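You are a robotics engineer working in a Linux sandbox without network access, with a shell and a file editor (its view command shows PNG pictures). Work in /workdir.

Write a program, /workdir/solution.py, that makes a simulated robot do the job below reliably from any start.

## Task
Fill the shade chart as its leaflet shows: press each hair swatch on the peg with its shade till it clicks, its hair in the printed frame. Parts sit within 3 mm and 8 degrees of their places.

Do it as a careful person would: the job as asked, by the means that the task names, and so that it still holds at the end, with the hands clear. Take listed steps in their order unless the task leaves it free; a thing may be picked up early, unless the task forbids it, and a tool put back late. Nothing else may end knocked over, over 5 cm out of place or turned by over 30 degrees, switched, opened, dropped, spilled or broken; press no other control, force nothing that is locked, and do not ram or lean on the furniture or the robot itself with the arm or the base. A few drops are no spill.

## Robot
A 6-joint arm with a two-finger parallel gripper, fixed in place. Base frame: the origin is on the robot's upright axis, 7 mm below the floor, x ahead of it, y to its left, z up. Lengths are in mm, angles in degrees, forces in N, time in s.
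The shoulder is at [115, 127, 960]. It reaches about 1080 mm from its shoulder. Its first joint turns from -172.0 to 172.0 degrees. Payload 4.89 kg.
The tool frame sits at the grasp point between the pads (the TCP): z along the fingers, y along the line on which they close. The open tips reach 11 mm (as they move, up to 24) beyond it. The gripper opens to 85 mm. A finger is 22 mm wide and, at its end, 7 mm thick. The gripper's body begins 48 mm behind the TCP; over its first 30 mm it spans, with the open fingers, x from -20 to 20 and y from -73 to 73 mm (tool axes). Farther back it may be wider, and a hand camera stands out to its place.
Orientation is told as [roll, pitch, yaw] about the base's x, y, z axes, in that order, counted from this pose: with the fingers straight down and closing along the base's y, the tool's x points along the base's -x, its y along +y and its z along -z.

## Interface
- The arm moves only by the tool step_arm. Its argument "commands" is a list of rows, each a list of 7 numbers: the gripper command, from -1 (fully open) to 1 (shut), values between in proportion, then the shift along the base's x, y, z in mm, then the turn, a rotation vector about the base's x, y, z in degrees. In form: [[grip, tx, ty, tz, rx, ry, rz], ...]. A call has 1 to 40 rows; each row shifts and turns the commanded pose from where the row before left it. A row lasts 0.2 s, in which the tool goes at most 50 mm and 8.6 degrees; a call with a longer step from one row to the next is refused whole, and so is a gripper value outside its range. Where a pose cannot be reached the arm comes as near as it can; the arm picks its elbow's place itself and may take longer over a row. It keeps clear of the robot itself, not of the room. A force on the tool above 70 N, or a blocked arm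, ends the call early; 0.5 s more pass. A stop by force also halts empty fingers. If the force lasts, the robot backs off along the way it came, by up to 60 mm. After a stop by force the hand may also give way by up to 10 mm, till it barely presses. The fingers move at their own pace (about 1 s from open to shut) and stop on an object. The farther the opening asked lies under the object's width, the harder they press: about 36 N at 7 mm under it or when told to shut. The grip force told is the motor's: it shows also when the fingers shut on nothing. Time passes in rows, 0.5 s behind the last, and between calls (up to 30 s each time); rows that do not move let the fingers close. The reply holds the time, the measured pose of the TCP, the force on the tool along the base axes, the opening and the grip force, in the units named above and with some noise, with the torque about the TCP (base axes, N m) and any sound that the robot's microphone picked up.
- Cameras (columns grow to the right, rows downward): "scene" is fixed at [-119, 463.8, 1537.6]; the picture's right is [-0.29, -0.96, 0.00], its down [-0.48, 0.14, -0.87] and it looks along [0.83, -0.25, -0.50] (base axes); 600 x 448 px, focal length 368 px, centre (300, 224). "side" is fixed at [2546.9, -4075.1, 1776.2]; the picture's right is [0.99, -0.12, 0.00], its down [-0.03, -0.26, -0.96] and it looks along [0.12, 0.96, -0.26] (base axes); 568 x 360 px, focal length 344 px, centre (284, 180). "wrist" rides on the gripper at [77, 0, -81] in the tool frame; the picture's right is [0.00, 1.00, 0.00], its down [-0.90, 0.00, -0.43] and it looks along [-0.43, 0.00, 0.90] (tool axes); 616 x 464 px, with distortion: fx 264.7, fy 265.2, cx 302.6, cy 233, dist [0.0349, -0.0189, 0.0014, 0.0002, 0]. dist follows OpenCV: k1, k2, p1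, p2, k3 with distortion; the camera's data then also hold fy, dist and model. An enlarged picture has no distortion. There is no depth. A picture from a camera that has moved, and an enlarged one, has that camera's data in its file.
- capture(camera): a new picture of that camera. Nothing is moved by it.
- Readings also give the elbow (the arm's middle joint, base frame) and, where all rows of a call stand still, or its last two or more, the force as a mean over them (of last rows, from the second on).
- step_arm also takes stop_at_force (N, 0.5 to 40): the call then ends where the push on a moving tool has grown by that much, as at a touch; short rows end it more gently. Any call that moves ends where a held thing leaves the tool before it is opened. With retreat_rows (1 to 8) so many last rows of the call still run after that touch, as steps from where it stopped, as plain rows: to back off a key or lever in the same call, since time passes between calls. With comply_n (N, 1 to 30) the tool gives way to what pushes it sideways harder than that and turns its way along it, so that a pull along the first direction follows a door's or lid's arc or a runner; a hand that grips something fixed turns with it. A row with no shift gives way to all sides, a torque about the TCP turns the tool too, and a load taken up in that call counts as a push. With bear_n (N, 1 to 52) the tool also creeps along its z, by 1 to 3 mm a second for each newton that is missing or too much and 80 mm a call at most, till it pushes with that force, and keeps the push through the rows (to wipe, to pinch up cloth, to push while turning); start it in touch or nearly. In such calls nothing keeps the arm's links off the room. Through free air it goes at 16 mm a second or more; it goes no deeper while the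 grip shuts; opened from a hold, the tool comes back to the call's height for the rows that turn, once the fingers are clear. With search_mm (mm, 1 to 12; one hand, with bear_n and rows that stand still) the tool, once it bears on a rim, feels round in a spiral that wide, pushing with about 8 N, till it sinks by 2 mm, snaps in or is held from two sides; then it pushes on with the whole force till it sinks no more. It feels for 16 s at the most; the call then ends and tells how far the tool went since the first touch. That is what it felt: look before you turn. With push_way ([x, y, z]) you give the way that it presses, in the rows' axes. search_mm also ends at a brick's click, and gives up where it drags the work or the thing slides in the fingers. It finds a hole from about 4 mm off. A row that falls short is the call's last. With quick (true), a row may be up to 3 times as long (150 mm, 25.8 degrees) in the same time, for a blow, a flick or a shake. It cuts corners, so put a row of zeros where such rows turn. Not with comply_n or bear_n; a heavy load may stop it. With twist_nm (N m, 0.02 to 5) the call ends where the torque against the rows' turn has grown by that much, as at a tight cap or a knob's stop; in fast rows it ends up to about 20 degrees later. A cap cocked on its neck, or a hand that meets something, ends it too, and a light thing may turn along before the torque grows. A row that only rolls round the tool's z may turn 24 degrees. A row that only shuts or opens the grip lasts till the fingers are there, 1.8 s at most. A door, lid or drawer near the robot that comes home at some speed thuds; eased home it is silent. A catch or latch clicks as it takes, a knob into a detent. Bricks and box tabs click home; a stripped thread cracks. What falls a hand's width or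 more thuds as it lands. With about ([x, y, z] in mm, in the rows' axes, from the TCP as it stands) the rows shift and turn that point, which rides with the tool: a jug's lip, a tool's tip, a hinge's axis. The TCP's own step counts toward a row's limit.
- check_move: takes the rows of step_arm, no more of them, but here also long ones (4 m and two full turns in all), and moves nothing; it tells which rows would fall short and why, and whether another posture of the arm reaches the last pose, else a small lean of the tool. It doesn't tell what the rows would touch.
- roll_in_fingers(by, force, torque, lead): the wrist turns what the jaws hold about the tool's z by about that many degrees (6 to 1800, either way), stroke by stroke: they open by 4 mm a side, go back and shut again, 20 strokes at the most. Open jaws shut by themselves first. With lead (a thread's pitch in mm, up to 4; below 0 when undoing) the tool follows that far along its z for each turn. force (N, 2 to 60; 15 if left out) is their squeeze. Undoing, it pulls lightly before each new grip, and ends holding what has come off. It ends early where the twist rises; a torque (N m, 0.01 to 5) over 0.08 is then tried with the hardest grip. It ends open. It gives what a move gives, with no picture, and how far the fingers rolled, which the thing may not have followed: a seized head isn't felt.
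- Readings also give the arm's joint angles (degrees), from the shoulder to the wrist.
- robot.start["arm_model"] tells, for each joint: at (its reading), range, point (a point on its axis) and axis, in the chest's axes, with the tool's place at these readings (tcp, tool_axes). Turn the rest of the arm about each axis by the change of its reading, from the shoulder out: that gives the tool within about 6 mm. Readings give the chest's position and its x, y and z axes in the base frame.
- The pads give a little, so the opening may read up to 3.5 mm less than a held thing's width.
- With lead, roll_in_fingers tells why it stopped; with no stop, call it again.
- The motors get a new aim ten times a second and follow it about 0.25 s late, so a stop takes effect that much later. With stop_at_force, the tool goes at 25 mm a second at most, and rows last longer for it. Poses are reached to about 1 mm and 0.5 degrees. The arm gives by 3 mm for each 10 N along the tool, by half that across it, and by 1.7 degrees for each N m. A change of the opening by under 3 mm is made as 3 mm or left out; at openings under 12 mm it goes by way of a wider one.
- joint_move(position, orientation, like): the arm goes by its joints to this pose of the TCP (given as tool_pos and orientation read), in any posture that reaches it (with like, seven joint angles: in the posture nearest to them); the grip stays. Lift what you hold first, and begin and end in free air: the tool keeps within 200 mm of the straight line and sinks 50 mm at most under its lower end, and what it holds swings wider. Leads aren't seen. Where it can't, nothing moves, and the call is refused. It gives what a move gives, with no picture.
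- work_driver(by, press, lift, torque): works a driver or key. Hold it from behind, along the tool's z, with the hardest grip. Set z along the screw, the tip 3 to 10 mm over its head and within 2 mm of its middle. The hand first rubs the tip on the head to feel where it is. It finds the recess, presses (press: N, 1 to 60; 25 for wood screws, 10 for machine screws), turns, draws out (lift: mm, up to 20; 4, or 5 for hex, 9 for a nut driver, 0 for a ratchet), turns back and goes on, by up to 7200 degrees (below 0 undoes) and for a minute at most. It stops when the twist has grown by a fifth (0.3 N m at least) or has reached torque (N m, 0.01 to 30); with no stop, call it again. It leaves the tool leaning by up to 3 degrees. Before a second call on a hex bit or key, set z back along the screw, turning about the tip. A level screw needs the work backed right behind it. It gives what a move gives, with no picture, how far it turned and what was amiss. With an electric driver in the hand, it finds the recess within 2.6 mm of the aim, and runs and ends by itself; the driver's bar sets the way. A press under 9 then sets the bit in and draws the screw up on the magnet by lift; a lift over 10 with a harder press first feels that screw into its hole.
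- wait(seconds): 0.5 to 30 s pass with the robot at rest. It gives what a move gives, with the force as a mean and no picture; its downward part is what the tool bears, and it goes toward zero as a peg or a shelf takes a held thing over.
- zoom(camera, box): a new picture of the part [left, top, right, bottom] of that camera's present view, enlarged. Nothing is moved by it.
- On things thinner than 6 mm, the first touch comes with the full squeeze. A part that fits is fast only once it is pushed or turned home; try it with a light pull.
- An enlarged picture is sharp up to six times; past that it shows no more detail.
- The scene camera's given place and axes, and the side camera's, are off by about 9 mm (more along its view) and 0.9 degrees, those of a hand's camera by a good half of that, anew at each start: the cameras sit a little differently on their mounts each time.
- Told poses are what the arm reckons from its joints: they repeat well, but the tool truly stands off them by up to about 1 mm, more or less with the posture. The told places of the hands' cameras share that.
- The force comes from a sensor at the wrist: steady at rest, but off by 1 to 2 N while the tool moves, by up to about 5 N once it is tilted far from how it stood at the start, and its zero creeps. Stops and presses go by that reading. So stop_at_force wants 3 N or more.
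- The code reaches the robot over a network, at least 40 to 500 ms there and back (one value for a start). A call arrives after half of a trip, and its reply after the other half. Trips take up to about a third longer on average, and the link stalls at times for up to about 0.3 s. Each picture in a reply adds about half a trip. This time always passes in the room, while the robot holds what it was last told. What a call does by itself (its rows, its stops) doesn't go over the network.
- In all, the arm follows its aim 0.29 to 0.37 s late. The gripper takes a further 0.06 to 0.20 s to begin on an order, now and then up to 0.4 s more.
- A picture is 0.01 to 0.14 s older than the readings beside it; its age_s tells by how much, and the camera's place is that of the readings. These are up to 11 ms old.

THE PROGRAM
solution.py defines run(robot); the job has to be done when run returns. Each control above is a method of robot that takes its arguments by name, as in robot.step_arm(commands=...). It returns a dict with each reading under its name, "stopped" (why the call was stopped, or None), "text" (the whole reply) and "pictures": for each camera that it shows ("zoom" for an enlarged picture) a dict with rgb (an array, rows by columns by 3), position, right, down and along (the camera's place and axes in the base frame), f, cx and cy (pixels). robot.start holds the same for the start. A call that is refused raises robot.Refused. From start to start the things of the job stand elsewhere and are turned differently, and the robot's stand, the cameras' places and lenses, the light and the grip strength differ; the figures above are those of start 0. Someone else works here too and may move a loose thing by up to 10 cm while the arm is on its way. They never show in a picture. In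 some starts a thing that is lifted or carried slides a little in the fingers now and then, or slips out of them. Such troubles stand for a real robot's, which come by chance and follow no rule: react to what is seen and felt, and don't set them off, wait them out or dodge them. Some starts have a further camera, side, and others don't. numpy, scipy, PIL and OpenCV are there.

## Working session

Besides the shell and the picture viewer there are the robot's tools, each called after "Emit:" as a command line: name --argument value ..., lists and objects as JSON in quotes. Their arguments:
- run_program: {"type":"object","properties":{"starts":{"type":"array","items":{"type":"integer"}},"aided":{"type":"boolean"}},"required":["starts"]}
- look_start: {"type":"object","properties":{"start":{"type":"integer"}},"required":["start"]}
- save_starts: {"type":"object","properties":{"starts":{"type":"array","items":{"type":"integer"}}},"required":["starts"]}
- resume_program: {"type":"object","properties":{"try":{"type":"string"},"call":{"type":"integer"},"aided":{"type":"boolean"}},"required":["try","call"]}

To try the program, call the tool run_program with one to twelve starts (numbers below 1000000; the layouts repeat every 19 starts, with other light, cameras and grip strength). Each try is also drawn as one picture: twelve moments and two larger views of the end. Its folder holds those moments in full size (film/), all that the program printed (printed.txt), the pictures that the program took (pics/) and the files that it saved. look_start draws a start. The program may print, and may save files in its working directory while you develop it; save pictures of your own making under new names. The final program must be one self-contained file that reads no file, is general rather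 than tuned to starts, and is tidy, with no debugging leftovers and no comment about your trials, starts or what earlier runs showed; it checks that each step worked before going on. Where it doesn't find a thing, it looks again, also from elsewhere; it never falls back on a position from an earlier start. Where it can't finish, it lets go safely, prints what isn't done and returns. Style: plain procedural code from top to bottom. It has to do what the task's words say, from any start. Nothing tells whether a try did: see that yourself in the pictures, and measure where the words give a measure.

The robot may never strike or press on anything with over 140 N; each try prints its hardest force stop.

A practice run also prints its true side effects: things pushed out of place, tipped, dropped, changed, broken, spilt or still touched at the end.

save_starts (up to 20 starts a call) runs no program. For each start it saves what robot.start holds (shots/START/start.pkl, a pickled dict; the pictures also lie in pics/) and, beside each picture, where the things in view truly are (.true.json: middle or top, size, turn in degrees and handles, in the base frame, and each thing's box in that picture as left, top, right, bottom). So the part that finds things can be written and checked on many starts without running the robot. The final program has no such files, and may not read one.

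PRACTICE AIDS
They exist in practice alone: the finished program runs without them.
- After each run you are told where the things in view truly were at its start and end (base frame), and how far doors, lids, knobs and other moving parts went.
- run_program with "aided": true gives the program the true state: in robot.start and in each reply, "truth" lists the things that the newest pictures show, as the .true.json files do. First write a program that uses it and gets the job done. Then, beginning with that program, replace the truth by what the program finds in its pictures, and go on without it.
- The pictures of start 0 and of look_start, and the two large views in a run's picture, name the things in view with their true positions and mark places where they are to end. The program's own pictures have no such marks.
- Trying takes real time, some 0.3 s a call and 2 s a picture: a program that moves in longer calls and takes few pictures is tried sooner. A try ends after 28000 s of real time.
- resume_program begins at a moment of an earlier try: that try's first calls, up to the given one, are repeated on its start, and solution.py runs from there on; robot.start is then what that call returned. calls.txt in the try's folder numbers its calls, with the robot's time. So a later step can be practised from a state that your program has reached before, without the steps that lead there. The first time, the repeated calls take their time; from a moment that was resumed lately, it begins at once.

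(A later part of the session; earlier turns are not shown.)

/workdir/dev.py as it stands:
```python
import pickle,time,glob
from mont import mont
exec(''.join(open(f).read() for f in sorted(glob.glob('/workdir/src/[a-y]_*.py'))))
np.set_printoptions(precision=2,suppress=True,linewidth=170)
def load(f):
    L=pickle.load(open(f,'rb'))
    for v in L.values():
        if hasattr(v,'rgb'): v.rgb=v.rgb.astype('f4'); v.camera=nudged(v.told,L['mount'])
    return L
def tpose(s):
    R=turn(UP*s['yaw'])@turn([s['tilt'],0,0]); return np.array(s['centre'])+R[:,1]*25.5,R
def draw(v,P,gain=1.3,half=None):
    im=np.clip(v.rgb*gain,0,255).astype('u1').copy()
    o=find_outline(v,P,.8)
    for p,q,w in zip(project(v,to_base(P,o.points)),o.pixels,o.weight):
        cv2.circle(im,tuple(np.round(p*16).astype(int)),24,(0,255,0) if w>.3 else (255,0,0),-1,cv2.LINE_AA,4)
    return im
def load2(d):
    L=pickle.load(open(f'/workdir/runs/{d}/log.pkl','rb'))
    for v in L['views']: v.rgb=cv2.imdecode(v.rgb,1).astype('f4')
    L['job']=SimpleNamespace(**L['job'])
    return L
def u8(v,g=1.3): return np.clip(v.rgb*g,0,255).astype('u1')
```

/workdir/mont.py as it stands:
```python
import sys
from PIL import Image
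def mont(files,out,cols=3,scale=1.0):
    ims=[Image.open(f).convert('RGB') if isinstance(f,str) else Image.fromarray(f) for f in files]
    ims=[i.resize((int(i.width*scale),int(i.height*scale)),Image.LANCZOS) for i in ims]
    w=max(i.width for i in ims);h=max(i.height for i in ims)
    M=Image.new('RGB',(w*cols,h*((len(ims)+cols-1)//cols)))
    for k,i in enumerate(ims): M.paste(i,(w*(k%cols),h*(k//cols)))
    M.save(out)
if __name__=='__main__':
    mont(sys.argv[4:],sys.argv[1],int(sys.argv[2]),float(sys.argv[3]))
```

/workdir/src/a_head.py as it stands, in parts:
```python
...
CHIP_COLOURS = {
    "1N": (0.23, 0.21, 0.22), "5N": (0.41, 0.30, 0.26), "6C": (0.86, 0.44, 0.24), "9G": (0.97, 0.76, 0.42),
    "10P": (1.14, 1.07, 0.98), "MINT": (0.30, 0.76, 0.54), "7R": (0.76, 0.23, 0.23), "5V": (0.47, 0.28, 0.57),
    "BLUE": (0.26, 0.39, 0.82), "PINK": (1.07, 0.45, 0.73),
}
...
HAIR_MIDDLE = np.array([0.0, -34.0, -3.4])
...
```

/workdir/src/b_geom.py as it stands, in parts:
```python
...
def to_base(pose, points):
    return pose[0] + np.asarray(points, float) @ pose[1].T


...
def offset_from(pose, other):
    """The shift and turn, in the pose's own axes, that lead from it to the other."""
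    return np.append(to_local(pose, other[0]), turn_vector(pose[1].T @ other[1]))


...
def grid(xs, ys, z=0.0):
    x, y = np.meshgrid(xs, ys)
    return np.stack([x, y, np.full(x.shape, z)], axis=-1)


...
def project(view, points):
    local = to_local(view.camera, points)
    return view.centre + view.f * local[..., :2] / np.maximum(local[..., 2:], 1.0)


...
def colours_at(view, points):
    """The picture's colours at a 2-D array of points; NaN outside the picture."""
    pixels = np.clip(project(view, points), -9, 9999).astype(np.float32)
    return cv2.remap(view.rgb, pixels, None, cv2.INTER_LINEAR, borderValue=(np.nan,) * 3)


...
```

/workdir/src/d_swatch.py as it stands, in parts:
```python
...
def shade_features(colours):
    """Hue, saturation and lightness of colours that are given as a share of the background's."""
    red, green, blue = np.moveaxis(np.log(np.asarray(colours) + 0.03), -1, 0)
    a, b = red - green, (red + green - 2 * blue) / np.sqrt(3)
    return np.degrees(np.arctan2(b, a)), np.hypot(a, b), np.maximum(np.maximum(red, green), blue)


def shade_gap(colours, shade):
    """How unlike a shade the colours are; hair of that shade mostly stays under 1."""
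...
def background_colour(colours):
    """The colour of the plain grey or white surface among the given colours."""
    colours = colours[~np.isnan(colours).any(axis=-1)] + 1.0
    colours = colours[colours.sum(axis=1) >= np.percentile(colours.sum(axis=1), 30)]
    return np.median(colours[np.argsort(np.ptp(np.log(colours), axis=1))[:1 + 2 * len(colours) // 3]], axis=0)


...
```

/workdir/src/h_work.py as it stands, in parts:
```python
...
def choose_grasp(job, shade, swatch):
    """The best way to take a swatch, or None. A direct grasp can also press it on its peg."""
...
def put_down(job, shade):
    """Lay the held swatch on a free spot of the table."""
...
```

Emit:
run_program --starts '[1,3,4,6,8,9,10,11,12,13,17,18]' --aided true

```text
start 1: the program ran to its end; ended at 417 s after 215 calls; force stops 0; side effects: none; picture: runs/013_start1/film.png
truly, at the start (base frame, mm): shade chart board middle [434.0, 782.0, 755.0], turned -3.0 degrees; hair swatch middle [707.0, 696.0, 752.0], turned 61.0 degrees; hair swatch middle [163.0, 886.0, 752.0], turned -45.0 degrees; hair swatch middle [557.0, 604.0, 752.0], turned 45.0 degrees; hair swatch middle [231.0, 661.0, 752.0], turned -129.0 degrees; hair swatch middle [347.0, 634.0, 752.0], turned 76.0 degrees; hair swatch middle [479.0, 579.0, 752.0], turned 172.0 degrees; hair swatch middle [152.0, 787.0, 752.0], turned 123.0 degrees; hair swatch middle [153.0, 630.0, 752.0], turned -29.0 degrees; hair swatch middle [689.0, 595.0, 752.0], turned 133.0 degrees; hair swatch middle [293.0, 574.0, 752.0], turned 59.0 degrees
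truly, at the end (base frame, mm): shade chart board middle [435.0, 776.0, 755.0], turned -3.0 degrees; hair swatch middle [337.0, 818.0, 767.0], turned -4.0 degrees; hair swatch middle [387.0, 816.0, 767.0], turned -4.0 degrees; hair swatch middle [437.0, 813.0, 767.0], turned -3.0 degrees; hair swatch middle [487.0, 810.0, 767.0], turned -4.0 degrees; hair swatch middle [537.0, 807.0, 767.0], turned -2.0 degrees; hair swatch middle [332.0, 723.0, 767.0], turned -2.0 degrees; hair swatch middle [381.0, 720.0, 767.0], turned -4.0 degrees; hair swatch middle [431.0, 717.0, 767.0], turned -3.0 degrees; hair swatch middle [481.0, 714.0, 767.0], turned -3.0 degrees; hair swatch middle [531.0, 711.0, 767.0], turned -3.0 degrees; shade chart leaflet middle [438.0, 1022.0, 876.0], turned -1.0 degrees
The chart is filled.

start 3: the program ran to its end; ended at 382 s after 209 calls; force stops 0; side effects: none; picture: runs/013_start3/film.png
truly, at the start (base frame, mm): shade chart board middle [242.0, 680.0, 751.0], turned 7.0 degrees; hair swatch middle [535.0, 815.0, 748.0], turned 153.0 degrees; hair swatch middle [438.0, 770.0, 748.0], turned -148.0 degrees; hair swatch middle [79.0, 493.0, 748.0], turned 156.0 degrees; hair swatch middle [459.0, 631.0, 748.0], turned 124.0 degrees; hair swatch middle [557.0, 612.0, 748.0], turned 108.0 degrees; hair swatch middle [19.0, 594.0, 748.0], turned 100.0 degrees; hair swatch middle [380.0, 524.0, 748.0], turned 65.0 degrees; hair swatch middle [216.0, 496.0, 748.0], turned 144.0 degrees
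truly, at the end (base frame, mm): shade chart board middle [245.0, 674.0, 751.0], turned 8.0 degrees; hair swatch middle [140.0, 696.0, 763.0], turned 7.0 degrees; hair swatch middle [190.0, 703.0, 763.0], turned 8.0 degrees; hair swatch middle [240.0, 710.0, 763.0], turned 8.0 degrees; hair swatch middle [289.0, 717.0, 763.0], turned 7.0 degrees; hair swatch middle [339.0, 724.0, 763.0], turned 9.0 degrees; hair swatch middle [153.0, 601.0, 763.0], turned 7.0 degrees; hair swatch middle [203.0, 608.0, 763.0], turned 8.0 degrees; hair swatch middle [253.0, 615.0, 763.0], turned 8.0 degrees; hair swatch middle [302.0, 622.0, 763.0], turned 8.0 degrees; hair swatch middle [352.0, 628.0, 763.0], turned 8.0 degrees; shade chart leaflet middle [218.0, 935.0, 872.0], turned 6.0 degrees
The chart is filled.

start 4: the program ran to its end; ended at 453 s after 219 calls; force stops 0; side effects: none; picture: runs/013_start4/film.png
truly, at the start (base frame, mm): shade chart board middle [272.0, 767.0, 751.0], turned -5.0 degrees; hair swatch middle [557.0, 749.0, 748.0], turned -87.0 degrees; hair swatch middle [39.0, 608.0, 748.0], turned -95.0 degrees; hair swatch middle [562.0, 817.0, 748.0], turned -131.0 degrees; hair swatch middle [63.0, 756.0, 748.0], turned -101.0 degrees; hair swatch middle [599.0, 605.0, 748.0], turned -178.0 degrees; hair swatch middle [375.0, 569.0, 748.0], turned -138.0 degrees; hair swatch middle [-30.0, 770.0, 748.0], turned -5.0 degrees; hair swatch middle [-23.0, 962.0, 748.0], turned -173.0 degrees; hair swatch middle [465.0, 807.0, 748.0], turned 147.0 degrees; hair swatch middle [265.0, 590.0, 748.0], turned 118.0 degrees
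truly, at the end (base frame, mm): shade chart board middle [276.0, 759.0, 751.0], turned -5.0 degrees; hair swatch middle [180.0, 805.0, 763.0], turned -5.0 degrees; hair swatch middle [230.0, 800.0, 763.0], turned -5.0 degrees; hair swatch middle [280.0, 796.0, 763.0], turned -5.0 degrees; hair swatch middle [330.0, 792.0, 763.0], turned -4.0 degrees; hair swatch middle [379.0, 787.0, 763.0], turned -5.0 degrees; hair swatch middle [172.0, 709.0, 763.0], turned -5.0 degrees; hair swatch middle [221.0, 705.0, 763.0], turned -5.0 degrees; hair swatch middle [271.0, 700.0, 763.0], turned -5.0 degrees; hair swatch middle [321.0, 696.0, 763.0], turned -5.0 degrees; hair swatch middle [371.0, 692.0, 763.0], turned -5.0 degrees; shade chart leaflet middle [256.0, 1016.0, 872.0], turned 2.0 degrees
The chart is filled.

start 6: the program ran to its end; ended at 454 s after 261 calls; force stops 0; side effects: none; picture: runs/013_start6/film.png
truly, at the start (base frame, mm): shade chart board middle [287.0, 769.0, 745.0], turned 8.0 degrees; hair swatch middle [492.0, 744.0, 743.0], turned -179.0 degrees; hair swatch middle [15.0, 986.0, 743.0], turned -171.0 degrees; hair swatch middle [564.0, 850.0, 743.0], turned 173.0 degrees; hair swatch middle [72.0, 853.0, 743.0], turned 121.0 degrees; hair swatch middle [247.0, 573.0, 743.0], turned -12.0 degrees; hair swatch middle [405.0, 561.0, 743.0], turned -111.0 degrees; hair swatch middle [18.0, 604.0, 743.0], turned 164.0 degrees; hair swatch middle [103.0, 764.0, 743.0], turned -2.0 degrees; hair swatch middle [510.0, 620.0, 743.0], turned 167.0 degrees; hair swatch middle [42.0, 709.0, 743.0], turned 14.0 degrees
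truly, at the end (base frame, mm): shade chart board middle [290.0, 766.0, 745.0], turned 7.0 degrees; hair swatch middle [186.0, 789.0, 757.0], turned 7.0 degrees; hair swatch middle [235.0, 796.0, 757.0], turned 7.0 degrees; hair swatch middle [285.0, 802.0, 757.0], turned 7.0 degrees; hair swatch middle [335.0, 808.0, 757.0], turned 7.0 degrees; hair swatch middle [384.0, 815.0, 757.0], turned 7.0 degrees; hair swatch middle [230.0, 611.0, 750.0], turned 97.0 degrees; hair swatch middle [255.0, 555.0, 746.0], turned 19.0 degrees; hair swatch middle [297.0, 707.0, 757.0], turned 7.0 degrees; hair swatch middle [347.0, 713.0, 757.0], turned 8.0 degrees; hair swatch middle [397.0, 720.0, 757.0], turned 8.0 degrees; shade chart leaflet middle [313.0, 1019.0, 867.0], turned -2.0 degrees
Not done: MINT, 7R

start 8: the program ran to its end; ended at 340 s after 224 calls; force stops 0; side effects: none; picture: runs/013_start8/film.png
truly, at the start (base frame, mm): shade chart board middle [337.0, 626.0, 749.0], turned -7.0 degrees; hair swatch middle [533.0, 695.0, 747.0], turned 17.0 degrees; hair swatch middle [128.0, 741.0, 747.0], turned -112.0 degrees; hair swatch middle [651.0, 680.0, 747.0], turned 73.0 degrees; hair swatch middle [157.0, 643.0, 747.0], turned 164.0 degrees; hair swatch middle [661.0, 791.0, 747.0], turned -70.0 degrees; hair swatch middle [309.0, 460.0, 747.0], turned -62.0 degrees; hair swatch middle [120.0, 495.0, 747.0], turned -26.0 degrees; hair swatch middle [82.0, 832.0, 747.0], turned -77.0 degrees; hair swatch middle [552.0, 488.0, 747.0], turned -7.0 degrees; hair swatch middle [65.0, 607.0, 747.0], turned -89.0 degrees
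truly, at the end (base frame, mm): shade chart board middle [338.0, 625.0, 749.0], turned -7.0 degrees; hair swatch middle [243.0, 674.0, 761.0], turned -7.0 degrees; hair swatch middle [293.0, 668.0, 761.0], turned -7.0 degrees; hair swatch middle [343.0, 661.0, 761.0], turned -7.0 degrees; hair swatch middle [392.0, 655.0, 761.0], turned -7.0 degrees; hair swatch middle [661.0, 791.0, 747.0], turned -70.0 degrees; hair swatch middle [231.0, 579.0, 761.0], turned -6.0 degrees; hair swatch middle [280.0, 573.0, 761.0], turned -8.0 degrees; hair swatch middle [330.0, 566.0, 761.0], turned -7.0 degrees; hair swatch middle [380.0, 560.0, 761.0], turned -7.0 degrees; hair swatch middle [429.0, 554.0, 761.0], turned -7.0 degrees; shade chart leaflet middle [355.0, 891.0, 871.0], turned -5.0 degrees
Not done: 10P

start 9: the program ran to its end; ended at 439 s after 243 calls; force stops 0; side effects: none; picture: runs/013_start9/film.png
truly, at the start (base frame, mm): shade chart board middle [298.0, 736.0, 752.0], turned 1.0 degrees; hair swatch middle [512.0, 665.0, 750.0], turned 103.0 degrees; hair swatch middle [43.0, 806.0, 750.0], turned 175.0 degrees; hair swatch middle [560.0, 901.0, 750.0], turned -15.0 degrees; hair swatch middle [209.0, 526.0, 750.0], turned -165.0 degrees; hair swatch middle [538.0, 777.0, 750.0], turned 166.0 degrees; hair swatch middle [298.0, 550.0, 750.0], turned 82.0 degrees; hair swatch middle [96.0, 612.0, 750.0], turned -104.0 degrees; hair swatch middle [502.0, 561.0, 750.0], turned -71.0 degrees; hair swatch middle [135.0, 525.0, 750.0], turned 121.0 degrees
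truly, at the end (base frame, mm): shade chart board middle [300.0, 733.0, 752.0], turned 1.0 degrees; hair swatch middle [199.0, 768.0, 764.0], turned 0.0 degrees; hair swatch middle [250.0, 769.0, 764.0], turned 1.0 degrees; hair swatch middle [300.0, 769.0, 764.0], turned 1.0 degrees; hair swatch middle [350.0, 770.0, 764.0], turned 1.0 degrees; hair swatch middle [400.0, 770.0, 764.0], turned 1.0 degrees; hair swatch middle [201.0, 672.0, 764.0], turned 0.0 degrees; hair swatch middle [251.0, 673.0, 764.0], turned 1.0 degrees; hair swatch middle [301.0, 673.0, 764.0], turned 1.0 degrees; hair swatch middle [351.0, 674.0, 764.0], turned 1.0 degrees; hair swatch middle [401.0, 674.0, 764.0], turned 1.0 degrees; shade chart leaflet middle [258.0, 983.0, 874.0], turned 6.0 degrees
The chart is filled.

start 10: the program ran to its end; ended at 390 s after 225 calls; force stops 0; side effects: none; picture: runs/013_start10/film.png
truly, at the start (base frame, mm): shade chart board middle [688.0, 359.0, 744.0], turned -46.0 degrees; hair swatch middle [846.0, 183.0, 741.0], turned 15.0 degrees; hair swatch middle [581.0, 646.0, 741.0], turned 158.0 degrees; hair swatch middle [1000.0, 332.0, 741.0], turned -42.0 degrees; hair swatch middle [480.0, 272.0, 741.0], turned 47.0 degrees; hair swatch middle [766.0, 35.0, 741.0], turned 37.0 degrees; hair swatch middle [775.0, 140.0, 741.0], turned 87.0 degrees; hair swatch middle [533.0, 563.0, 741.0], turned 65.0 degrees; hair swatch middle [458.0, 487.0, 741.0], turned -4.0 degrees; hair swatch middle [996.0, 210.0, 741.0], turned -39.0 degrees; hair swatch middle [393.0, 333.0, 741.0], turned 36.0 degrees
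truly, at the end (base frame, mm): shade chart board middle [688.0, 357.0, 744.0], turned -46.0 degrees; hair swatch middle [645.0, 454.0, 756.0], turned -45.0 degrees; hair swatch middle [680.0, 418.0, 756.0], turned -45.0 degrees; hair swatch middle [715.0, 382.0, 756.0], turned -45.0 degrees; hair swatch middle [750.0, 347.0, 756.0], turned -45.0 degrees; hair swatch middle [784.0, 310.0, 756.0], turned -45.0 degrees; hair swatch middle [576.0, 388.0, 756.0], turned -46.0 degrees; hair swatch middle [611.0, 352.0, 756.0], turned -45.0 degrees; hair swatch middle [646.0, 316.0, 756.0], turned -46.0 degrees; hair swatch middle [680.0, 280.0, 756.0], turned -46.0 degrees; hair swatch middle [715.0, 244.0, 756.0], turned -46.0 degrees; shade chart leaflet middle [853.0, 543.0, 866.0], turned -42.0 degrees
The chart is filled.

start 11: the program ran to its end; ended at 394 s after 260 calls; force stops 0; side effects: none; picture: runs/013_start11/film.png
truly, at the start (base frame, mm): shade chart board middle [246.0, 675.0, 761.0], turned 96.0 degrees; hair swatch middle [440.0, 737.0, 758.0], turned -17.0 degrees; hair swatch middle [-17.0, 754.0, 758.0], turned -162.0 degrees; hair swatch middle [583.0, 816.0, 758.0], turned 40.0 degrees; hair swatch middle [76.0, 598.0, 758.0], turned 96.0 degrees; hair swatch middle [445.0, 841.0, 758.0], turned -52.0 degrees; hair swatch middle [567.0, 673.0, 758.0], turned 175.0 degrees; hair swatch middle [-31.0, 629.0, 758.0], turned -161.0 degrees; hair swatch middle [61.0, 762.0, 758.0], turned 31.0 degrees; hair swatch middle [500.0, 763.0, 758.0], turned 15.0 degrees; hair swatch middle [14.0, 524.0, 758.0], turned 16.0 degrees
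truly, at the end (base frame, mm): shade chart board middle [247.0, 670.0, 761.0], turned 96.0 degrees; hair swatch middle [222.0, 566.0, 773.0], turned 96.0 degrees; hair swatch middle [216.0, 616.0, 773.0], turned 96.0 degrees; hair swatch middle [211.0, 666.0, 773.0], turned 96.0 degrees; hair swatch middle [205.0, 716.0, 773.0], turned 96.0 degrees; hair swatch middle [200.0, 765.0, 773.0], turned 96.0 degrees; hair swatch middle [317.0, 577.0, 773.0], turned 96.0 degrees; hair swatch middle [312.0, 627.0, 773.0], turned 96.0 degrees; hair swatch middle [306.0, 676.0, 773.0], turned 96.0 degrees; hair swatch middle [301.0, 726.0, 773.0], turned 97.0 degrees; hair swatch middle [295.0, 776.0, 773.0], turned 96.0 degrees; shade chart leaflet middle [212.0, 984.0, 882.0], turned 5.0 degrees
The chart is filled.

start 12: the program ran to its end; ended at 395 s after 240 calls; force stops 0; side effects: none; picture: runs/013_start12/film.png
truly, at the start (base frame, mm): shade chart board middle [390.0, 766.0, 751.0], turned -8.0 degrees; hair swatch middle [153.0, 971.0, 749.0], turned 69.0 degrees; hair swatch middle [485.0, 575.0, 749.0], turned -99.0 degrees; hair swatch middle [262.0, 586.0, 749.0], turned 58.0 degrees; hair swatch middle [349.0, 586.0, 749.0], turned -94.0 degrees; hair swatch middle [165.0, 797.0, 749.0], turned 177.0 degrees; hair swatch middle [182.0, 686.0, 749.0], turned 155.0 degrees; hair swatch middle [583.0, 679.0, 749.0], turned -172.0 degrees; hair swatch middle [184.0, 888.0, 749.0], turned -10.0 degrees
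truly, at the end (base frame, mm): shade chart board middle [392.0, 763.0, 751.0], turned -8.0 degrees; hair swatch middle [298.0, 813.0, 763.0], turned -8.0 degrees; hair swatch middle [347.0, 806.0, 763.0], turned -8.0 degrees; hair swatch middle [397.0, 799.0, 763.0], turned -8.0 degrees; hair swatch middle [446.0, 793.0, 763.0], turned -8.0 degrees; hair swatch middle [496.0, 786.0, 763.0], turned -8.0 degrees; hair swatch middle [285.0, 718.0, 763.0], turned -7.0 degrees; hair swatch middle [334.0, 711.0, 763.0], turned -8.0 degrees; hair swatch middle [384.0, 704.0, 763.0], turned -8.0 degrees; hair swatch middle [434.0, 698.0, 763.0], turned -8.0 degrees; hair swatch middle [483.0, 691.0, 763.0], turned -7.0 degrees; shade chart leaflet middle [439.0, 998.0, 873.0], turned -6.0 degrees
The chart is filled.

start 13: the program ran to its end; ended at 378 s after 226 calls; force stops 0; side effects: none; picture: runs/013_start13/film.png
truly, at the start (base frame, mm): shade chart board middle [284.0, 585.0, 746.0], turned 92.0 degrees; hair swatch middle [488.0, 718.0, 744.0], turned -170.0 degrees; hair swatch middle [48.0, 556.0, 744.0], turned 140.0 degrees; hair swatch middle [537.0, 650.0, 744.0], turned 88.0 degrees; hair swatch middle [136.0, 589.0, 744.0], turned -2.0 degrees; hair swatch middle [525.0, 551.0, 744.0], turned -56.0 degrees; hair swatch middle [653.0, 575.0, 744.0], turned -114.0 degrees; hair swatch middle [92.0, 778.0, 744.0], turned -132.0 degrees; hair swatch middle [361.0, 759.0, 744.0], turned -105.0 degrees; hair swatch middle [591.0, 882.0, 744.0], turned 165.0 degrees; hair swatch middle [80.0, 662.0, 744.0], turned -110.0 degrees
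truly, at the end (base frame, mm): shade chart board middle [287.0, 583.0, 746.0], turned 91.0 degrees; hair swatch middle [253.0, 482.0, 759.0], turned 92.0 degrees; hair swatch middle [251.0, 531.0, 759.0], turned 91.0 degrees; hair swatch middle [250.0, 581.0, 759.0], turned 91.0 degrees; hair swatch middle [249.0, 632.0, 759.0], turned 91.0 degrees; hair swatch middle [248.0, 682.0, 759.0], turned 91.0 degrees; hair swatch middle [349.0, 484.0, 759.0], turned 91.0 degrees; hair swatch middle [347.0, 534.0, 759.0], turned 91.0 degrees; hair swatch middle [346.0, 584.0, 759.0], turned 91.0 degrees; hair swatch middle [345.0, 634.0, 759.0], turned 91.0 degrees; hair swatch middle [344.0, 684.0, 759.0], turned 91.0 degrees; shade chart leaflet middle [224.0, 928.0, 868.0], turned 0.0 degrees
The chart is filled.

start 17: the program ran to its end; ended at 363 s after 225 calls; force stops 0; side effects: none; picture: runs/013_start17/film.png
truly, at the start (base frame, mm): shade chart board middle [707.0, 438.0, 751.0], turned -40.0 degrees; hair swatch middle [914.0, 387.0, 748.0], turned 124.0 degrees; hair swatch middle [463.0, 399.0, 748.0], turned 10.0 degrees; hair swatch middle [864.0, 133.0, 748.0], turned 112.0 degrees; hair swatch middle [599.0, 606.0, 748.0], turned 125.0 degrees; hair swatch middle [602.0, 307.0, 748.0], turned 146.0 degrees; hair swatch middle [1007.0, 344.0, 748.0], turned 85.0 degrees; hair swatch middle [527.0, 323.0, 748.0], turned 17.0 degrees; hair swatch middle [380.0, 453.0, 748.0], turned -91.0 degrees; hair swatch middle [859.0, 268.0, 748.0], turned 170.0 degrees; hair swatch middle [520.0, 628.0, 748.0], turned -45.0 degrees
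truly, at the end (base frame, mm): shade chart board middle [707.0, 432.0, 751.0], turned -39.0 degrees; hair swatch middle [652.0, 523.0, 763.0], turned -39.0 degrees; hair swatch middle [691.0, 492.0, 763.0], turned -39.0 degrees; hair swatch middle [730.0, 460.0, 763.0], turned -38.0 degrees; hair swatch middle [769.0, 429.0, 763.0], turned -39.0 degrees; hair swatch middle [808.0, 398.0, 763.0], turned -39.0 degrees; hair swatch middle [592.0, 448.0, 763.0], turned -39.0 degrees; hair swatch middle [631.0, 416.0, 763.0], turned -39.0 degrees; hair swatch middle [670.0, 385.0, 763.0], turned -39.0 degrees; hair swatch middle [709.0, 354.0, 763.0], turned -39.0 degrees; hair swatch middle [749.0, 323.0, 763.0], turned -38.0 degrees; shade chart leaflet middle [855.0, 630.0, 873.0], turned -38.0 degrees
The chart is filled.

start 18: the program ran to its end; ended at 368 s after 237 calls; force stops 0; side effects: none; picture: runs/013_start18/film.png
truly, at the start (base frame, mm): shade chart board middle [605.0, 367.0, 760.0], turned -43.0 degrees; hair swatch middle [800.0, 244.0, 758.0], turned -42.0 degrees; hair swatch middle [501.0, 504.0, 758.0], turned -33.0 degrees; hair swatch middle [504.0, 605.0, 758.0], turned 135.0 degrees; hair swatch middle [558.0, 140.0, 758.0], turned 158.0 degrees; hair swatch middle [660.0, 142.0, 758.0], turned -95.0 degrees; hair swatch middle [405.0, 510.0, 758.0], turned 22.0 degrees; hair swatch middle [388.0, 289.0, 758.0], turned -161.0 degrees; hair swatch middle [891.0, 222.0, 758.0], turned 173.0 degrees; hair swatch middle [310.0, 409.0, 758.0], turned 24.0 degrees
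truly, at the end (base frame, mm): shade chart board middle [606.0, 364.0, 760.0], turned -42.0 degrees; hair swatch middle [557.0, 458.0, 772.0], turned -42.0 degrees; hair swatch middle [594.0, 425.0, 772.0], turned -42.0 degrees; hair swatch middle [641.0, 384.0, 774.0], turned 1.0 degrees; hair swatch middle [668.0, 358.0, 772.0], turned -42.0 degrees; hair swatch middle [705.0, 324.0, 772.0], turned -42.0 degrees; hair swatch middle [492.0, 387.0, 772.0], turned -43.0 degrees; hair swatch middle [529.0, 354.0, 772.0], turned -42.0 degrees; hair swatch middle [567.0, 320.0, 772.0], turned -42.0 degrees; hair swatch middle [604.0, 286.0, 772.0], turned -42.0 degrees; hair swatch middle [641.0, 253.0, 772.0], turned -42.0 degrees; shade chart leaflet middle [766.0, 533.0, 882.0], turned -42.0 degrees
Not done: 6C
```

```bash
cd /workdir && cat > odd.sh <<'E'
#!/bin/bash
# anomalies of runs
for d in /workdir/runs/$1_start${2:-*}; do echo "== $(basename $d)"; grep -E "^ *\* |-> (None|False)|'direct': 0.0" $d/out.txt | grep -vE "find_swatches|survey|hair_shade|find_leaflet|choose_grasp.*direct|put_down.*None|heard: snap', 'stopped in row 10: it sank" | sed -E 's/^ +//; s/; the commanded pose is now the measured one//; s/out of reach, approached as far as the arm can: row [0-9]+/OOR/; s/ \[[0-9.]+s\]//' | tr -d "'," | cut -c1-${3:-230}; done
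E
chmod +x odd.sh; ./odd.sh 013
```

```text
== 013_start1
pick_up  1N -> {pitch: -3.0 roll: -6.0 spin: 0.0 opening: 36.0 direct: 0.0 cost: 43.0}
== 013_start10
pick_up  6C -> {pitch: 36.0 roll: 12.0 spin: 0.0 opening: 36.0 direct: 0.0 cost: 150.8}
== 013_start11
pick_up  1N -> None
pick_up  1N -> None
pick_up  6C -> {pitch: 3.0 roll: -15.0 spin: 0.0 opening: 36.0 direct: 0.0 cost: 65.5}
* call 122 163.3 [37.2 652.5 784.2] [0.0 -3.0 -170.9] [-0.6 0.4 0.2] 25.5 34.9 ["stopped in row 9: the force on the tool changed by as much as was asked; the commanded pose now lies on the rows line as far along as the tool got"]
== 013_start12
pick_up  1N -> {pitch: -24.0 roll: 0.0 spin: 0.0 opening: 36.0 direct: 0.0 cost: 49.0}
pick_up  5N -> {pitch: 6.0 roll: -15.0 spin: 0.0 opening: 36.0 direct: 0.0 cost: 68.5}
* call 88 132.4 [220.6 787.2 776.1] [-0.2 -6.1 78.7] [0.0 -0.4 0.5] 25.5 28.8 ["stopped in row 9: the force on the tool changed by as much as was asked; the commanded pose now lies on the rows line as far along as the tool got"]
== 013_start13
pick_up  BLUE -> {pitch: -24.0 roll: 0.0 spin: 0.0 opening: 36.0 direct: 0.0 cost: 49.0}
== 013_start17
pick_up  MINT -> {pitch: -18.0 roll: 0.0 spin: 0.0 opening: 36.0 direct: 0.0 cost: 43.0}
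== 013_start18
* call 81 99.2 [647.4 412.9 820.3] [0.1 1.6 46.9] [0.4 -0.2 0.0] 0.0 18.8 [stopped in row 1: the held thing left the tool]
* call 82 116.9 [649.1 410.8 813.0] [0.2 1.5 46.9] [-0.1 1.2 7.9] 0.0 29.3 [the tool went since the first touch: [1.5 -3.3 -0.5]]
press_on  6C -> False
pick_up  6C -> None
fill_place  6C -> False
== 013_start3
pick_up  1N -> None
== 013_start4
pick_up  6C -> {pitch: 0.0 roll: 9.0 spin: 0.0 opening: 36.0 direct: 0.0 cost: 47.5}
== 013_start6
pick_up  6C -> {pitch: -12.0 roll: 0.0 spin: 0.0 opening: 36.0 direct: 0.0 cost: 37.0}
* call 146 250.9 [193.4 720.8 805.3] [0.0 1.9 97.7] [0.3 0.8 -0.7] 0.0 16.4 [stopped in row 18: the held thing left the tool]
press_on  MINT -> False
fill_place  MINT -> False
* call 183 306.8 [244.7 728.4 798.3] [0.0 1.9 97.8] [-0.6 0.1 -0.2] 23.9 44.6 ["stopped in row 4: the force on the tool changed by as much as was asked; the commanded pose now lies on the rows line as far along as the tool got"]
* call 184 324.2 [242.9 727.3 797.2] [2.7 4.2 98.2] [0.8 -1.5 8.0] 23.9 44.6 [the tool went since the first touch: [-1.9 -1.0 -1.0]]
press_on  7R -> False
* call 186 329.8 [219.7 590.9 785.5] [0.0 0.0 -168.1] [0.3 0.8 -0.7] 23.9 44.8 ["stopped in row 6: the force on the tool changed by as much as was asked; the commanded pose now lies on the rows line as far along as the tool got"]
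fill_place  7R -> False
== 013_start8
fill_place  10P -> False
== 013_start9
* call 6 11.2 [-459.0 511.4 1150.4] [-0.1 0.2 135.9] [-0.3 0.5 -0.1] 36.3 0.1 ["OOR (row 3: the arm would meet the robots body; short by 28.0 mm and 2.0 degrees)"]
pick_up  6C -> {pitch: -39.0 roll: 0.0 spin: 180.0 opening: 36.0 direct: 0.0 cost: 73.0}
```

```bash
cd /workdir && cat > t6.py <<'E'
from dev import *
def after(L,name,shade,ret):
    return [e[2] for e in L['ev'] if e[0]==name and e[3] and isinstance(e[3][0],str) and e[3][0]==shade and (e[4] is ret)]
A=load2('013_start6'); B=load2('013_start18'); C=load2('013_start8')
a=after(A,'press_on','7R',False)[0]; b=after(B,'press_on','6C',False)[0]; b2=after(B,'pick_up','6C',None)[0]
print(a,b,b2)
mont([u8(A['views'][a]),u8(A['views'][a+1]),u8(A['views'][-1]),u8(B['views'][b-1]),u8(B['views'][b+1]),u8(B['views'][b2])],'pics/a.png',3,1)
for L in (A,B):
    print([(t['centre'],t['yaw'],t['tilt']) for t in L['views'][-1].truth if t['tilt']>2])
E
python3 t6.py; grep -B3 -A22 "press_on  6C" runs/013_start18/out.txt | cut -c1-200;  grep -E "\(<\[6[4-9][0-9]\.[0-9]? +(7[7-9]|8[01])" -A1 runs/013_start8/out.txt | cut -c1-170 | head -40
```

```text
74 37 40
[([230.0, 611.0, 750.0], 97.0, 86), ([255.0, 555.0, 746.0], 19.0, 90)]
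[([641.0, 384.0, 774.0], 1.0, 24)]
    track_board  view37 -> True [0.0s]
    * call 81 99.2 [647.4, 412.9, 820.3] [0.1, 1.6, 46.9] [0.4, -0.2, 0.0] 0.0 18.8 ['stopped in row 1: the held thing left the tool; the commanded pose is now the measured one']
    * call 82 116.9 [649.1, 410.8, 813.0] [0.2, 1.5, 46.9] [-0.1, 1.2, 7.9] 0.0 29.3 ['the tool went since the first touch: [1.5, -3.3, -0.5]']
  press_on  6C -> False [0.1s]
    fit_resting view38 [637.1  374.8  756.83] 100 762.83 -> (<[636.1 410.1 772.1] y94.3 up[-0.    0.03  1.  ]>, 0.57) [0.1s]
    fit_resting view39 [638.59 376.3  767.56] 94.29 762.83 -> (<[636.1 410.2 772.1] y93.5 up[-0.    0.04  1.  ]>, 0.67) [0.1s]
    hair_shade view39 <[636.1 410.2 772.1] y93.5 up[-0.    0.04  1.  ]> -> 6C [0.0s]
  find_swatches  ['6C'] [649.1 410.8 813. ] 130 -> None [0.2s]
  survey  ['6C'] 30 -> None [0.0s]
    choose_grasp  6C <[636.1 410.2 772.1] y93.5 up[-0.    0.04  1.  ]> -> {'pitch': 0.0, 'roll': 0.0, 'spin': 0.0, 'opening': 36.0, 'direct': 1.0, 'cost': 0.0} [0.0s]
    fit_swatch ['view40'] <[636.1 410.2 772.1] y93.5 up[-0.    0.04  1.  ]> [0.01, 0.01, 30, 30, 30, 0.003] -> (<[636.9 411.7 772.1] y92.4 up[-0.    0.04  1.  ]>, 0.69) [0.0s]
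    hair_shade view40 <[636.9 411.7 772.1] y92.4 up[-0.    0.04  1.  ]> -> 6C [0.0s]
  pick_up  6C -> None [0.0s]
    fit_resting view41 [642.14 376.16 756.83] 100 762.83 -> (<[639.3 411.7 772.2] y94.6 up[-0.    0.03  1.  ]>, 0.60) [0.1s]
    fit_resting view42 [642.06 377.95 767.58] 94.63 762.83 -> (<[639.6 411.9 772.1] y93.7 up[-0.    0.03  1.  ]>, 0.60) [0.1s]
  find_swatches  ['6C'] [636.14 410.16 772.11] 130 -> None [0.2s]
    find_swatches  ['6C'] [587.84 625.77 762.83] 190 -> None [0.1s]
    find_swatches  ['6C'] [372.01 480.8  762.83] 190 -> None [0.1s]
    find_swatches  ['6C'] [623.1  106.96 762.83] 190 -> None [0.1s]
      fit_resting view46 [638.93 381.93 756.83] 100 762.83 -> (<[639.6 413.4 772. ] y91.0 up[0.   0.03 1.  ]>, 0.49) [0.1s]
      fit_resting view47 [640.23 379.57 767.44] 90.99 762.83 -> (<[639.6 413.6 772.1] y91.6 up[0.   0.03 1.  ]>, 0.40) [0.1s]
    find_swatches  ['6C'] [838.93 251.93 762.83] 190 -> None [0.2s]
      fit_resting view48 [643.47 380.37 756.83] 90 762.83 -> (<[639.1 412.8 772.1] y95.3 up[-0.    0.03  1.  ]>, 0.51) [0.1s]
      fit_resting view49 [642.24 379.04 767.49] 95.31 762.83 -> (<[640.3 411.8 772.1] y93.3 up[-0.    0.03  1.  ]>, 0.46) [0.1s]
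    find_swatches  ['6C'] [605.47 366.37 762.83] 190 -> None [0.2s]
    find_swatches  ['6C'] [1084.37  398.91  762.83] 190 -> None [0.1s]
```

View /workdir/pics/a.png

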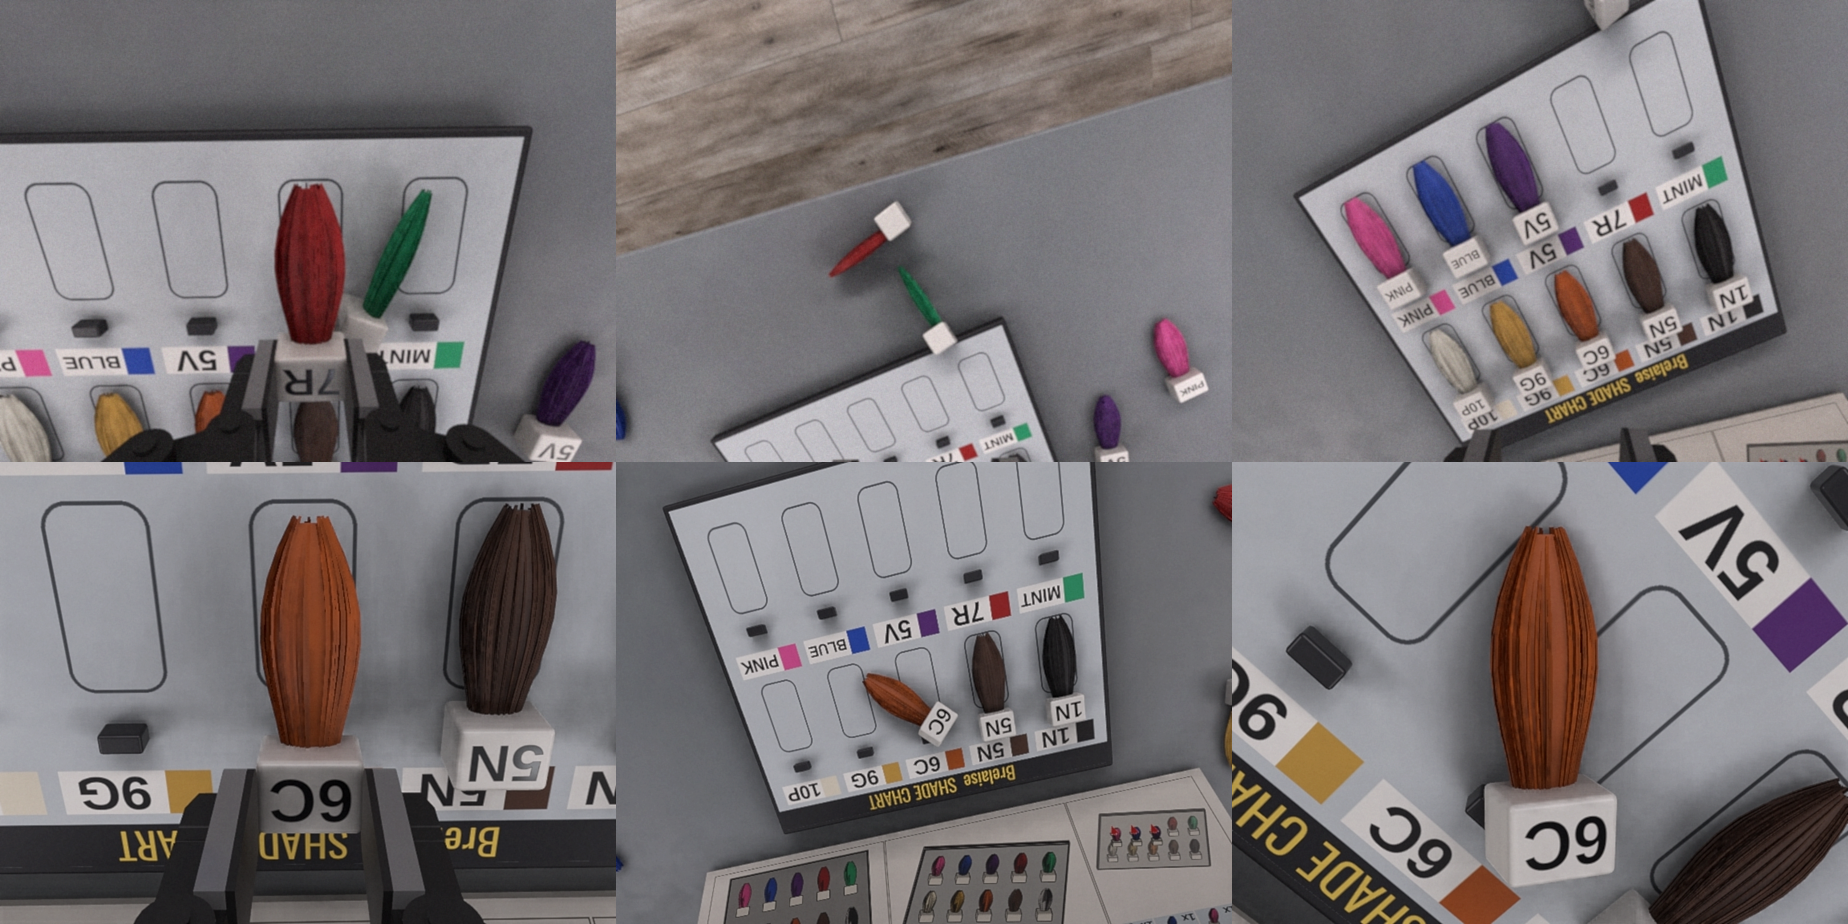

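```bash
cd /workdir && cat > t6.py <<'E'
from dev import *
C=load2('013_start8'); J=C['job']
P=tpose(dict(centre=[661,791,747],yaw=-70,tilt=2)); ims=[]
for v in C['views']:
    if 'find_swatches' in v.where and v.f<700:
        p=project(v,to_base(P,HAIR_MIDDLE))
        if 20<p[0]<600 and 20<p[1]<440:
            hair = colours_at(v, to_base(P, HAIR_MIDDLE + grid(np.arange(-3.0, 4.0), np.arange(-14.0, 8.0))))
            c=np.nanmedian(hair,axis=(0,1))/J.ground; print(v.n,c,np.array(shade_features(c)),shade_gap(c,'10P')); ims.append(u8(v))
print(shade_features(CHIP_COLOURS['10P']),J.ground)
mont(ims[:3],'pics/b.png',3,1)
E
python3 t6.py
```

```text
22 [0.9  0.9  0.85] [91.17  0.06 -0.07] 1.474997601885534
26 [0.87 0.86 0.82] [85.42  0.06 -0.11] 1.5150081628313758
27 [0.77 0.77 0.73] [85.27  0.06 -0.22] 1.7338045154982251
56 [0.79 0.78 0.74] [82.5   0.06 -0.2 ] 1.6773094879919686
57 [0.85 0.85 0.81] [86.    0.05 -0.13] 1.5880619694793925
58 [0.79 0.79 0.75] [87.83  0.05 -0.2 ] 1.6987258809776624
59 [0.78 0.78 0.74] [90.19  0.06 -0.21] 1.7068648916698095
(np.float64(65.30849849739168), np.float64(0.14768684888928332), np.float64(0.1570037488096647)) [147.68 143.89 146.16]
```

View /workdir/pics/b.png

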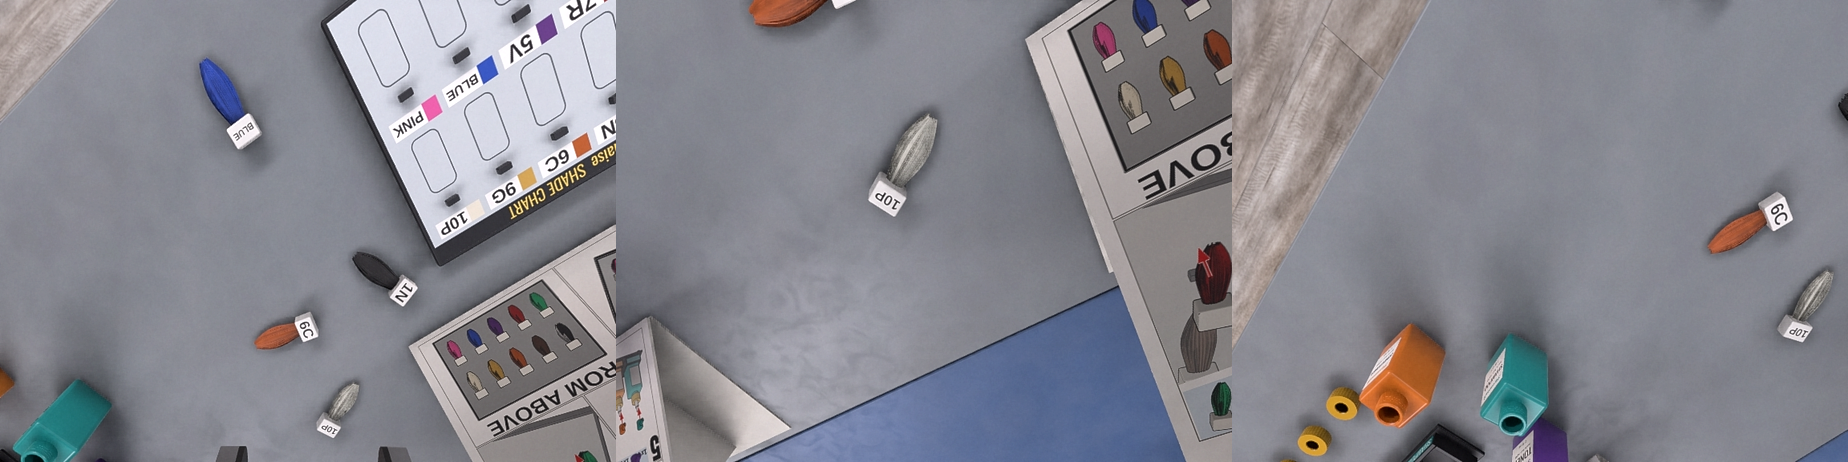

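```bash
cd /workdir && cat > t7.py <<'E'
from dev import *
import os
# colour statistics of hairs in survey views, relative to the fixed ground and to the local surround
R={s:[] for s in CHIP_COLOURS}; H=[]
for d in sorted(glob.glob('runs/013_*'))+['runs/012_start0']:
    L=load2(os.path.basename(d)); J=L['job']; home={}
    for e in L['ev']:
        if e[0]=='choose_grasp' and e[3][0] not in home: home[e[3][0]]=e[3][1]
        if e[0]=='fit_swatch' and e[1][-1]=='press_on': H.append((*offset_from(e[3][0],e[4][0])[:4],e[4][1],d[9:],e[2]))
    if 'start8' in d: home['10P']=tpose(dict(centre=[661,791,747],yaw=-70,tilt=2))
    for v in L['views']:
        if v.where==('survey','find_swatches') and v.f<700:
            for s,P in home.items():
                p=project(v,to_base(P,HAIR_MIDDLE))
                if 60<p[0]<556 and 60<p[1]<380:
                    hair=np.nanmedian(colours_at(v,to_base(P,HAIR_MIDDLE+grid(np.arange(-3.,4.),np.arange(-14.,8.)))),axis=(0,1))
                    g=background_colour(colours_at(v,to_base(P,HAIR_MIDDLE)+grid(*[np.arange(-45.,46.,3.)]*2)))
                    R[s].append((*shade_features(hair/J.ground),*shade_features(hair/g)))
for s in R:
    a=np.array(R[s]); print(s.ljust(5),len(a),np.array(shade_features(CHIP_COLOURS[s])),*[np.percentile(a[:,k],[0,50,100]) for k in range(6)])
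A=np.array([h[:5] for h in H]); print(np.percentile(A,[0,2,10,50,90,98,100],axis=0))
for h in sorted(H,key=lambda h:-np.abs(h[:4]).max())[:6]+sorted(H,key=lambda h:h[4])[:6]: print(np.array(h[:5]),h[5:])
E
python3 t7.py
```

```text
1N    14 [-0.66  0.08 -1.35] [-63.33  28.95  48.71] [0.05 0.06 0.07] [-1.53 -1.1  -0.72] [-9.42 29.42 45.35] [0.05 0.07 0.08] [-1.28 -0.96 -0.72]
5N    21 [47.62  0.43 -0.82] [42.88 47.48 50.33] [0.28 0.38 0.43] [-0.8  -0.55 -0.34] [45.64 47.44 50.11] [0.35 0.39 0.43] [-0.6  -0.48 -0.35]
6C    15 [57.67  1.19 -0.12] [53.28 55.78 58.23] [0.96 1.15 1.35] [-0.08  0.08  0.24] [54.22 55.71 58.29] [1.04 1.17 1.36] [0.04 0.21 0.27]
9G    24 [73.3   0.82  0.  ] [71.47 73.03 74.18] [0.8  0.92 0.99] [-0.11  0.2   0.39] [71.24 72.76 73.74] [0.84 0.93 1.  ] [0.22 0.3  0.4 ]
10P   23 [65.31  0.15  0.16] [70.88 74.75 85.42] [0.06 0.13 0.14] [-0.11  0.26  0.42] [69.62 72.52 75.51] [0.12 0.14 0.15] [0.2  0.36 0.5 ]
MINT  22 [-171.72    0.88   -0.24] [-174.63 -172.81 -168.85] [0.82 0.91 1.02] [-0.43 -0.16  0.05] [-175.22 -173.32 -171.95] [0.8  0.91 1.03] [-0.24 -0.06  0.09]
7R    23 [30.    1.28 -0.24] [27.94 30.2  31.78] [0.97 1.18 1.36] [-0.48  0.05  0.22] [29.69 30.32 31.67] [0.97 1.18 1.37] [-0.13  0.09  0.24]
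5V    21 [-45.5    0.68  -0.51] [-52.88 -46.59 -43.83] [0.57 0.66 0.74] [-0.58 -0.33 -0.13] [-47.3  -46.09 -43.61] [0.58 0.64 0.74] [-0.48 -0.29 -0.02]
BLUE  15 [-109.82    1.09   -0.16] [-109.13 -107.56 -104.73] [0.85 1.03 1.11] [-0.22 -0.05  0.14] [-108.97 -107.44 -104.33] [0.84 1.02 1.1 ] [-0.09  0.06  0.17]
PINK  24 [-3.58  0.83  0.1 ] [-7.59 -2.63 -1.95] [0.79 0.86 0.89] [0.14 0.4  0.57] [-3.39 -2.41 -1.58] [0.81 0.86 0.9 ] [0.37 0.44 0.5 ]
[[-0.72 -0.64 -0.15 -0.18  0.24]
 [-0.63 -0.52 -0.14 -0.11  0.45]
 [-0.43 -0.39 -0.11 -0.03  0.62]
 [ 0.11 -0.1  -0.04  0.08  0.72]
 [ 0.62  0.25  0.03  0.22  0.85]
 [ 0.81  0.56  0.08  0.28  0.93]
 [ 0.87  0.73  0.11  0.29  0.96]]
[ 0.87 -0.42 -0.11  0.12  0.79] ('start8', 66)
[0.84 0.34 0.04 0.1  0.72] ('start8', 39)
[ 0.82  0.01 -0.03  0.06  0.79] ('start8', 81)
[ 0.8   0.37  0.06 -0.02  0.53] ('start10', 60)
[-0.5   0.73  0.11 -0.01  0.72] ('start17', 49)
[-0.12  0.73  0.05  0.11  0.55] ('start18', 58)
[-0.28  0.01 -0.02  0.04  0.24] ('start18', 36)
[ 0.49 -0.09 -0.08  0.27  0.42] ('start10', 75)
[ 0.63 -0.38 -0.06  0.07  0.43] ('start10', 55)
[ 0.13 -0.15 -0.12  0.21  0.47] ('start10', 50)
[-0.65 -0.37 -0.04  0.05  0.51] ('start0', 96)
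[ 0.8   0.37  0.06 -0.02  0.53] ('start10', 60)
```

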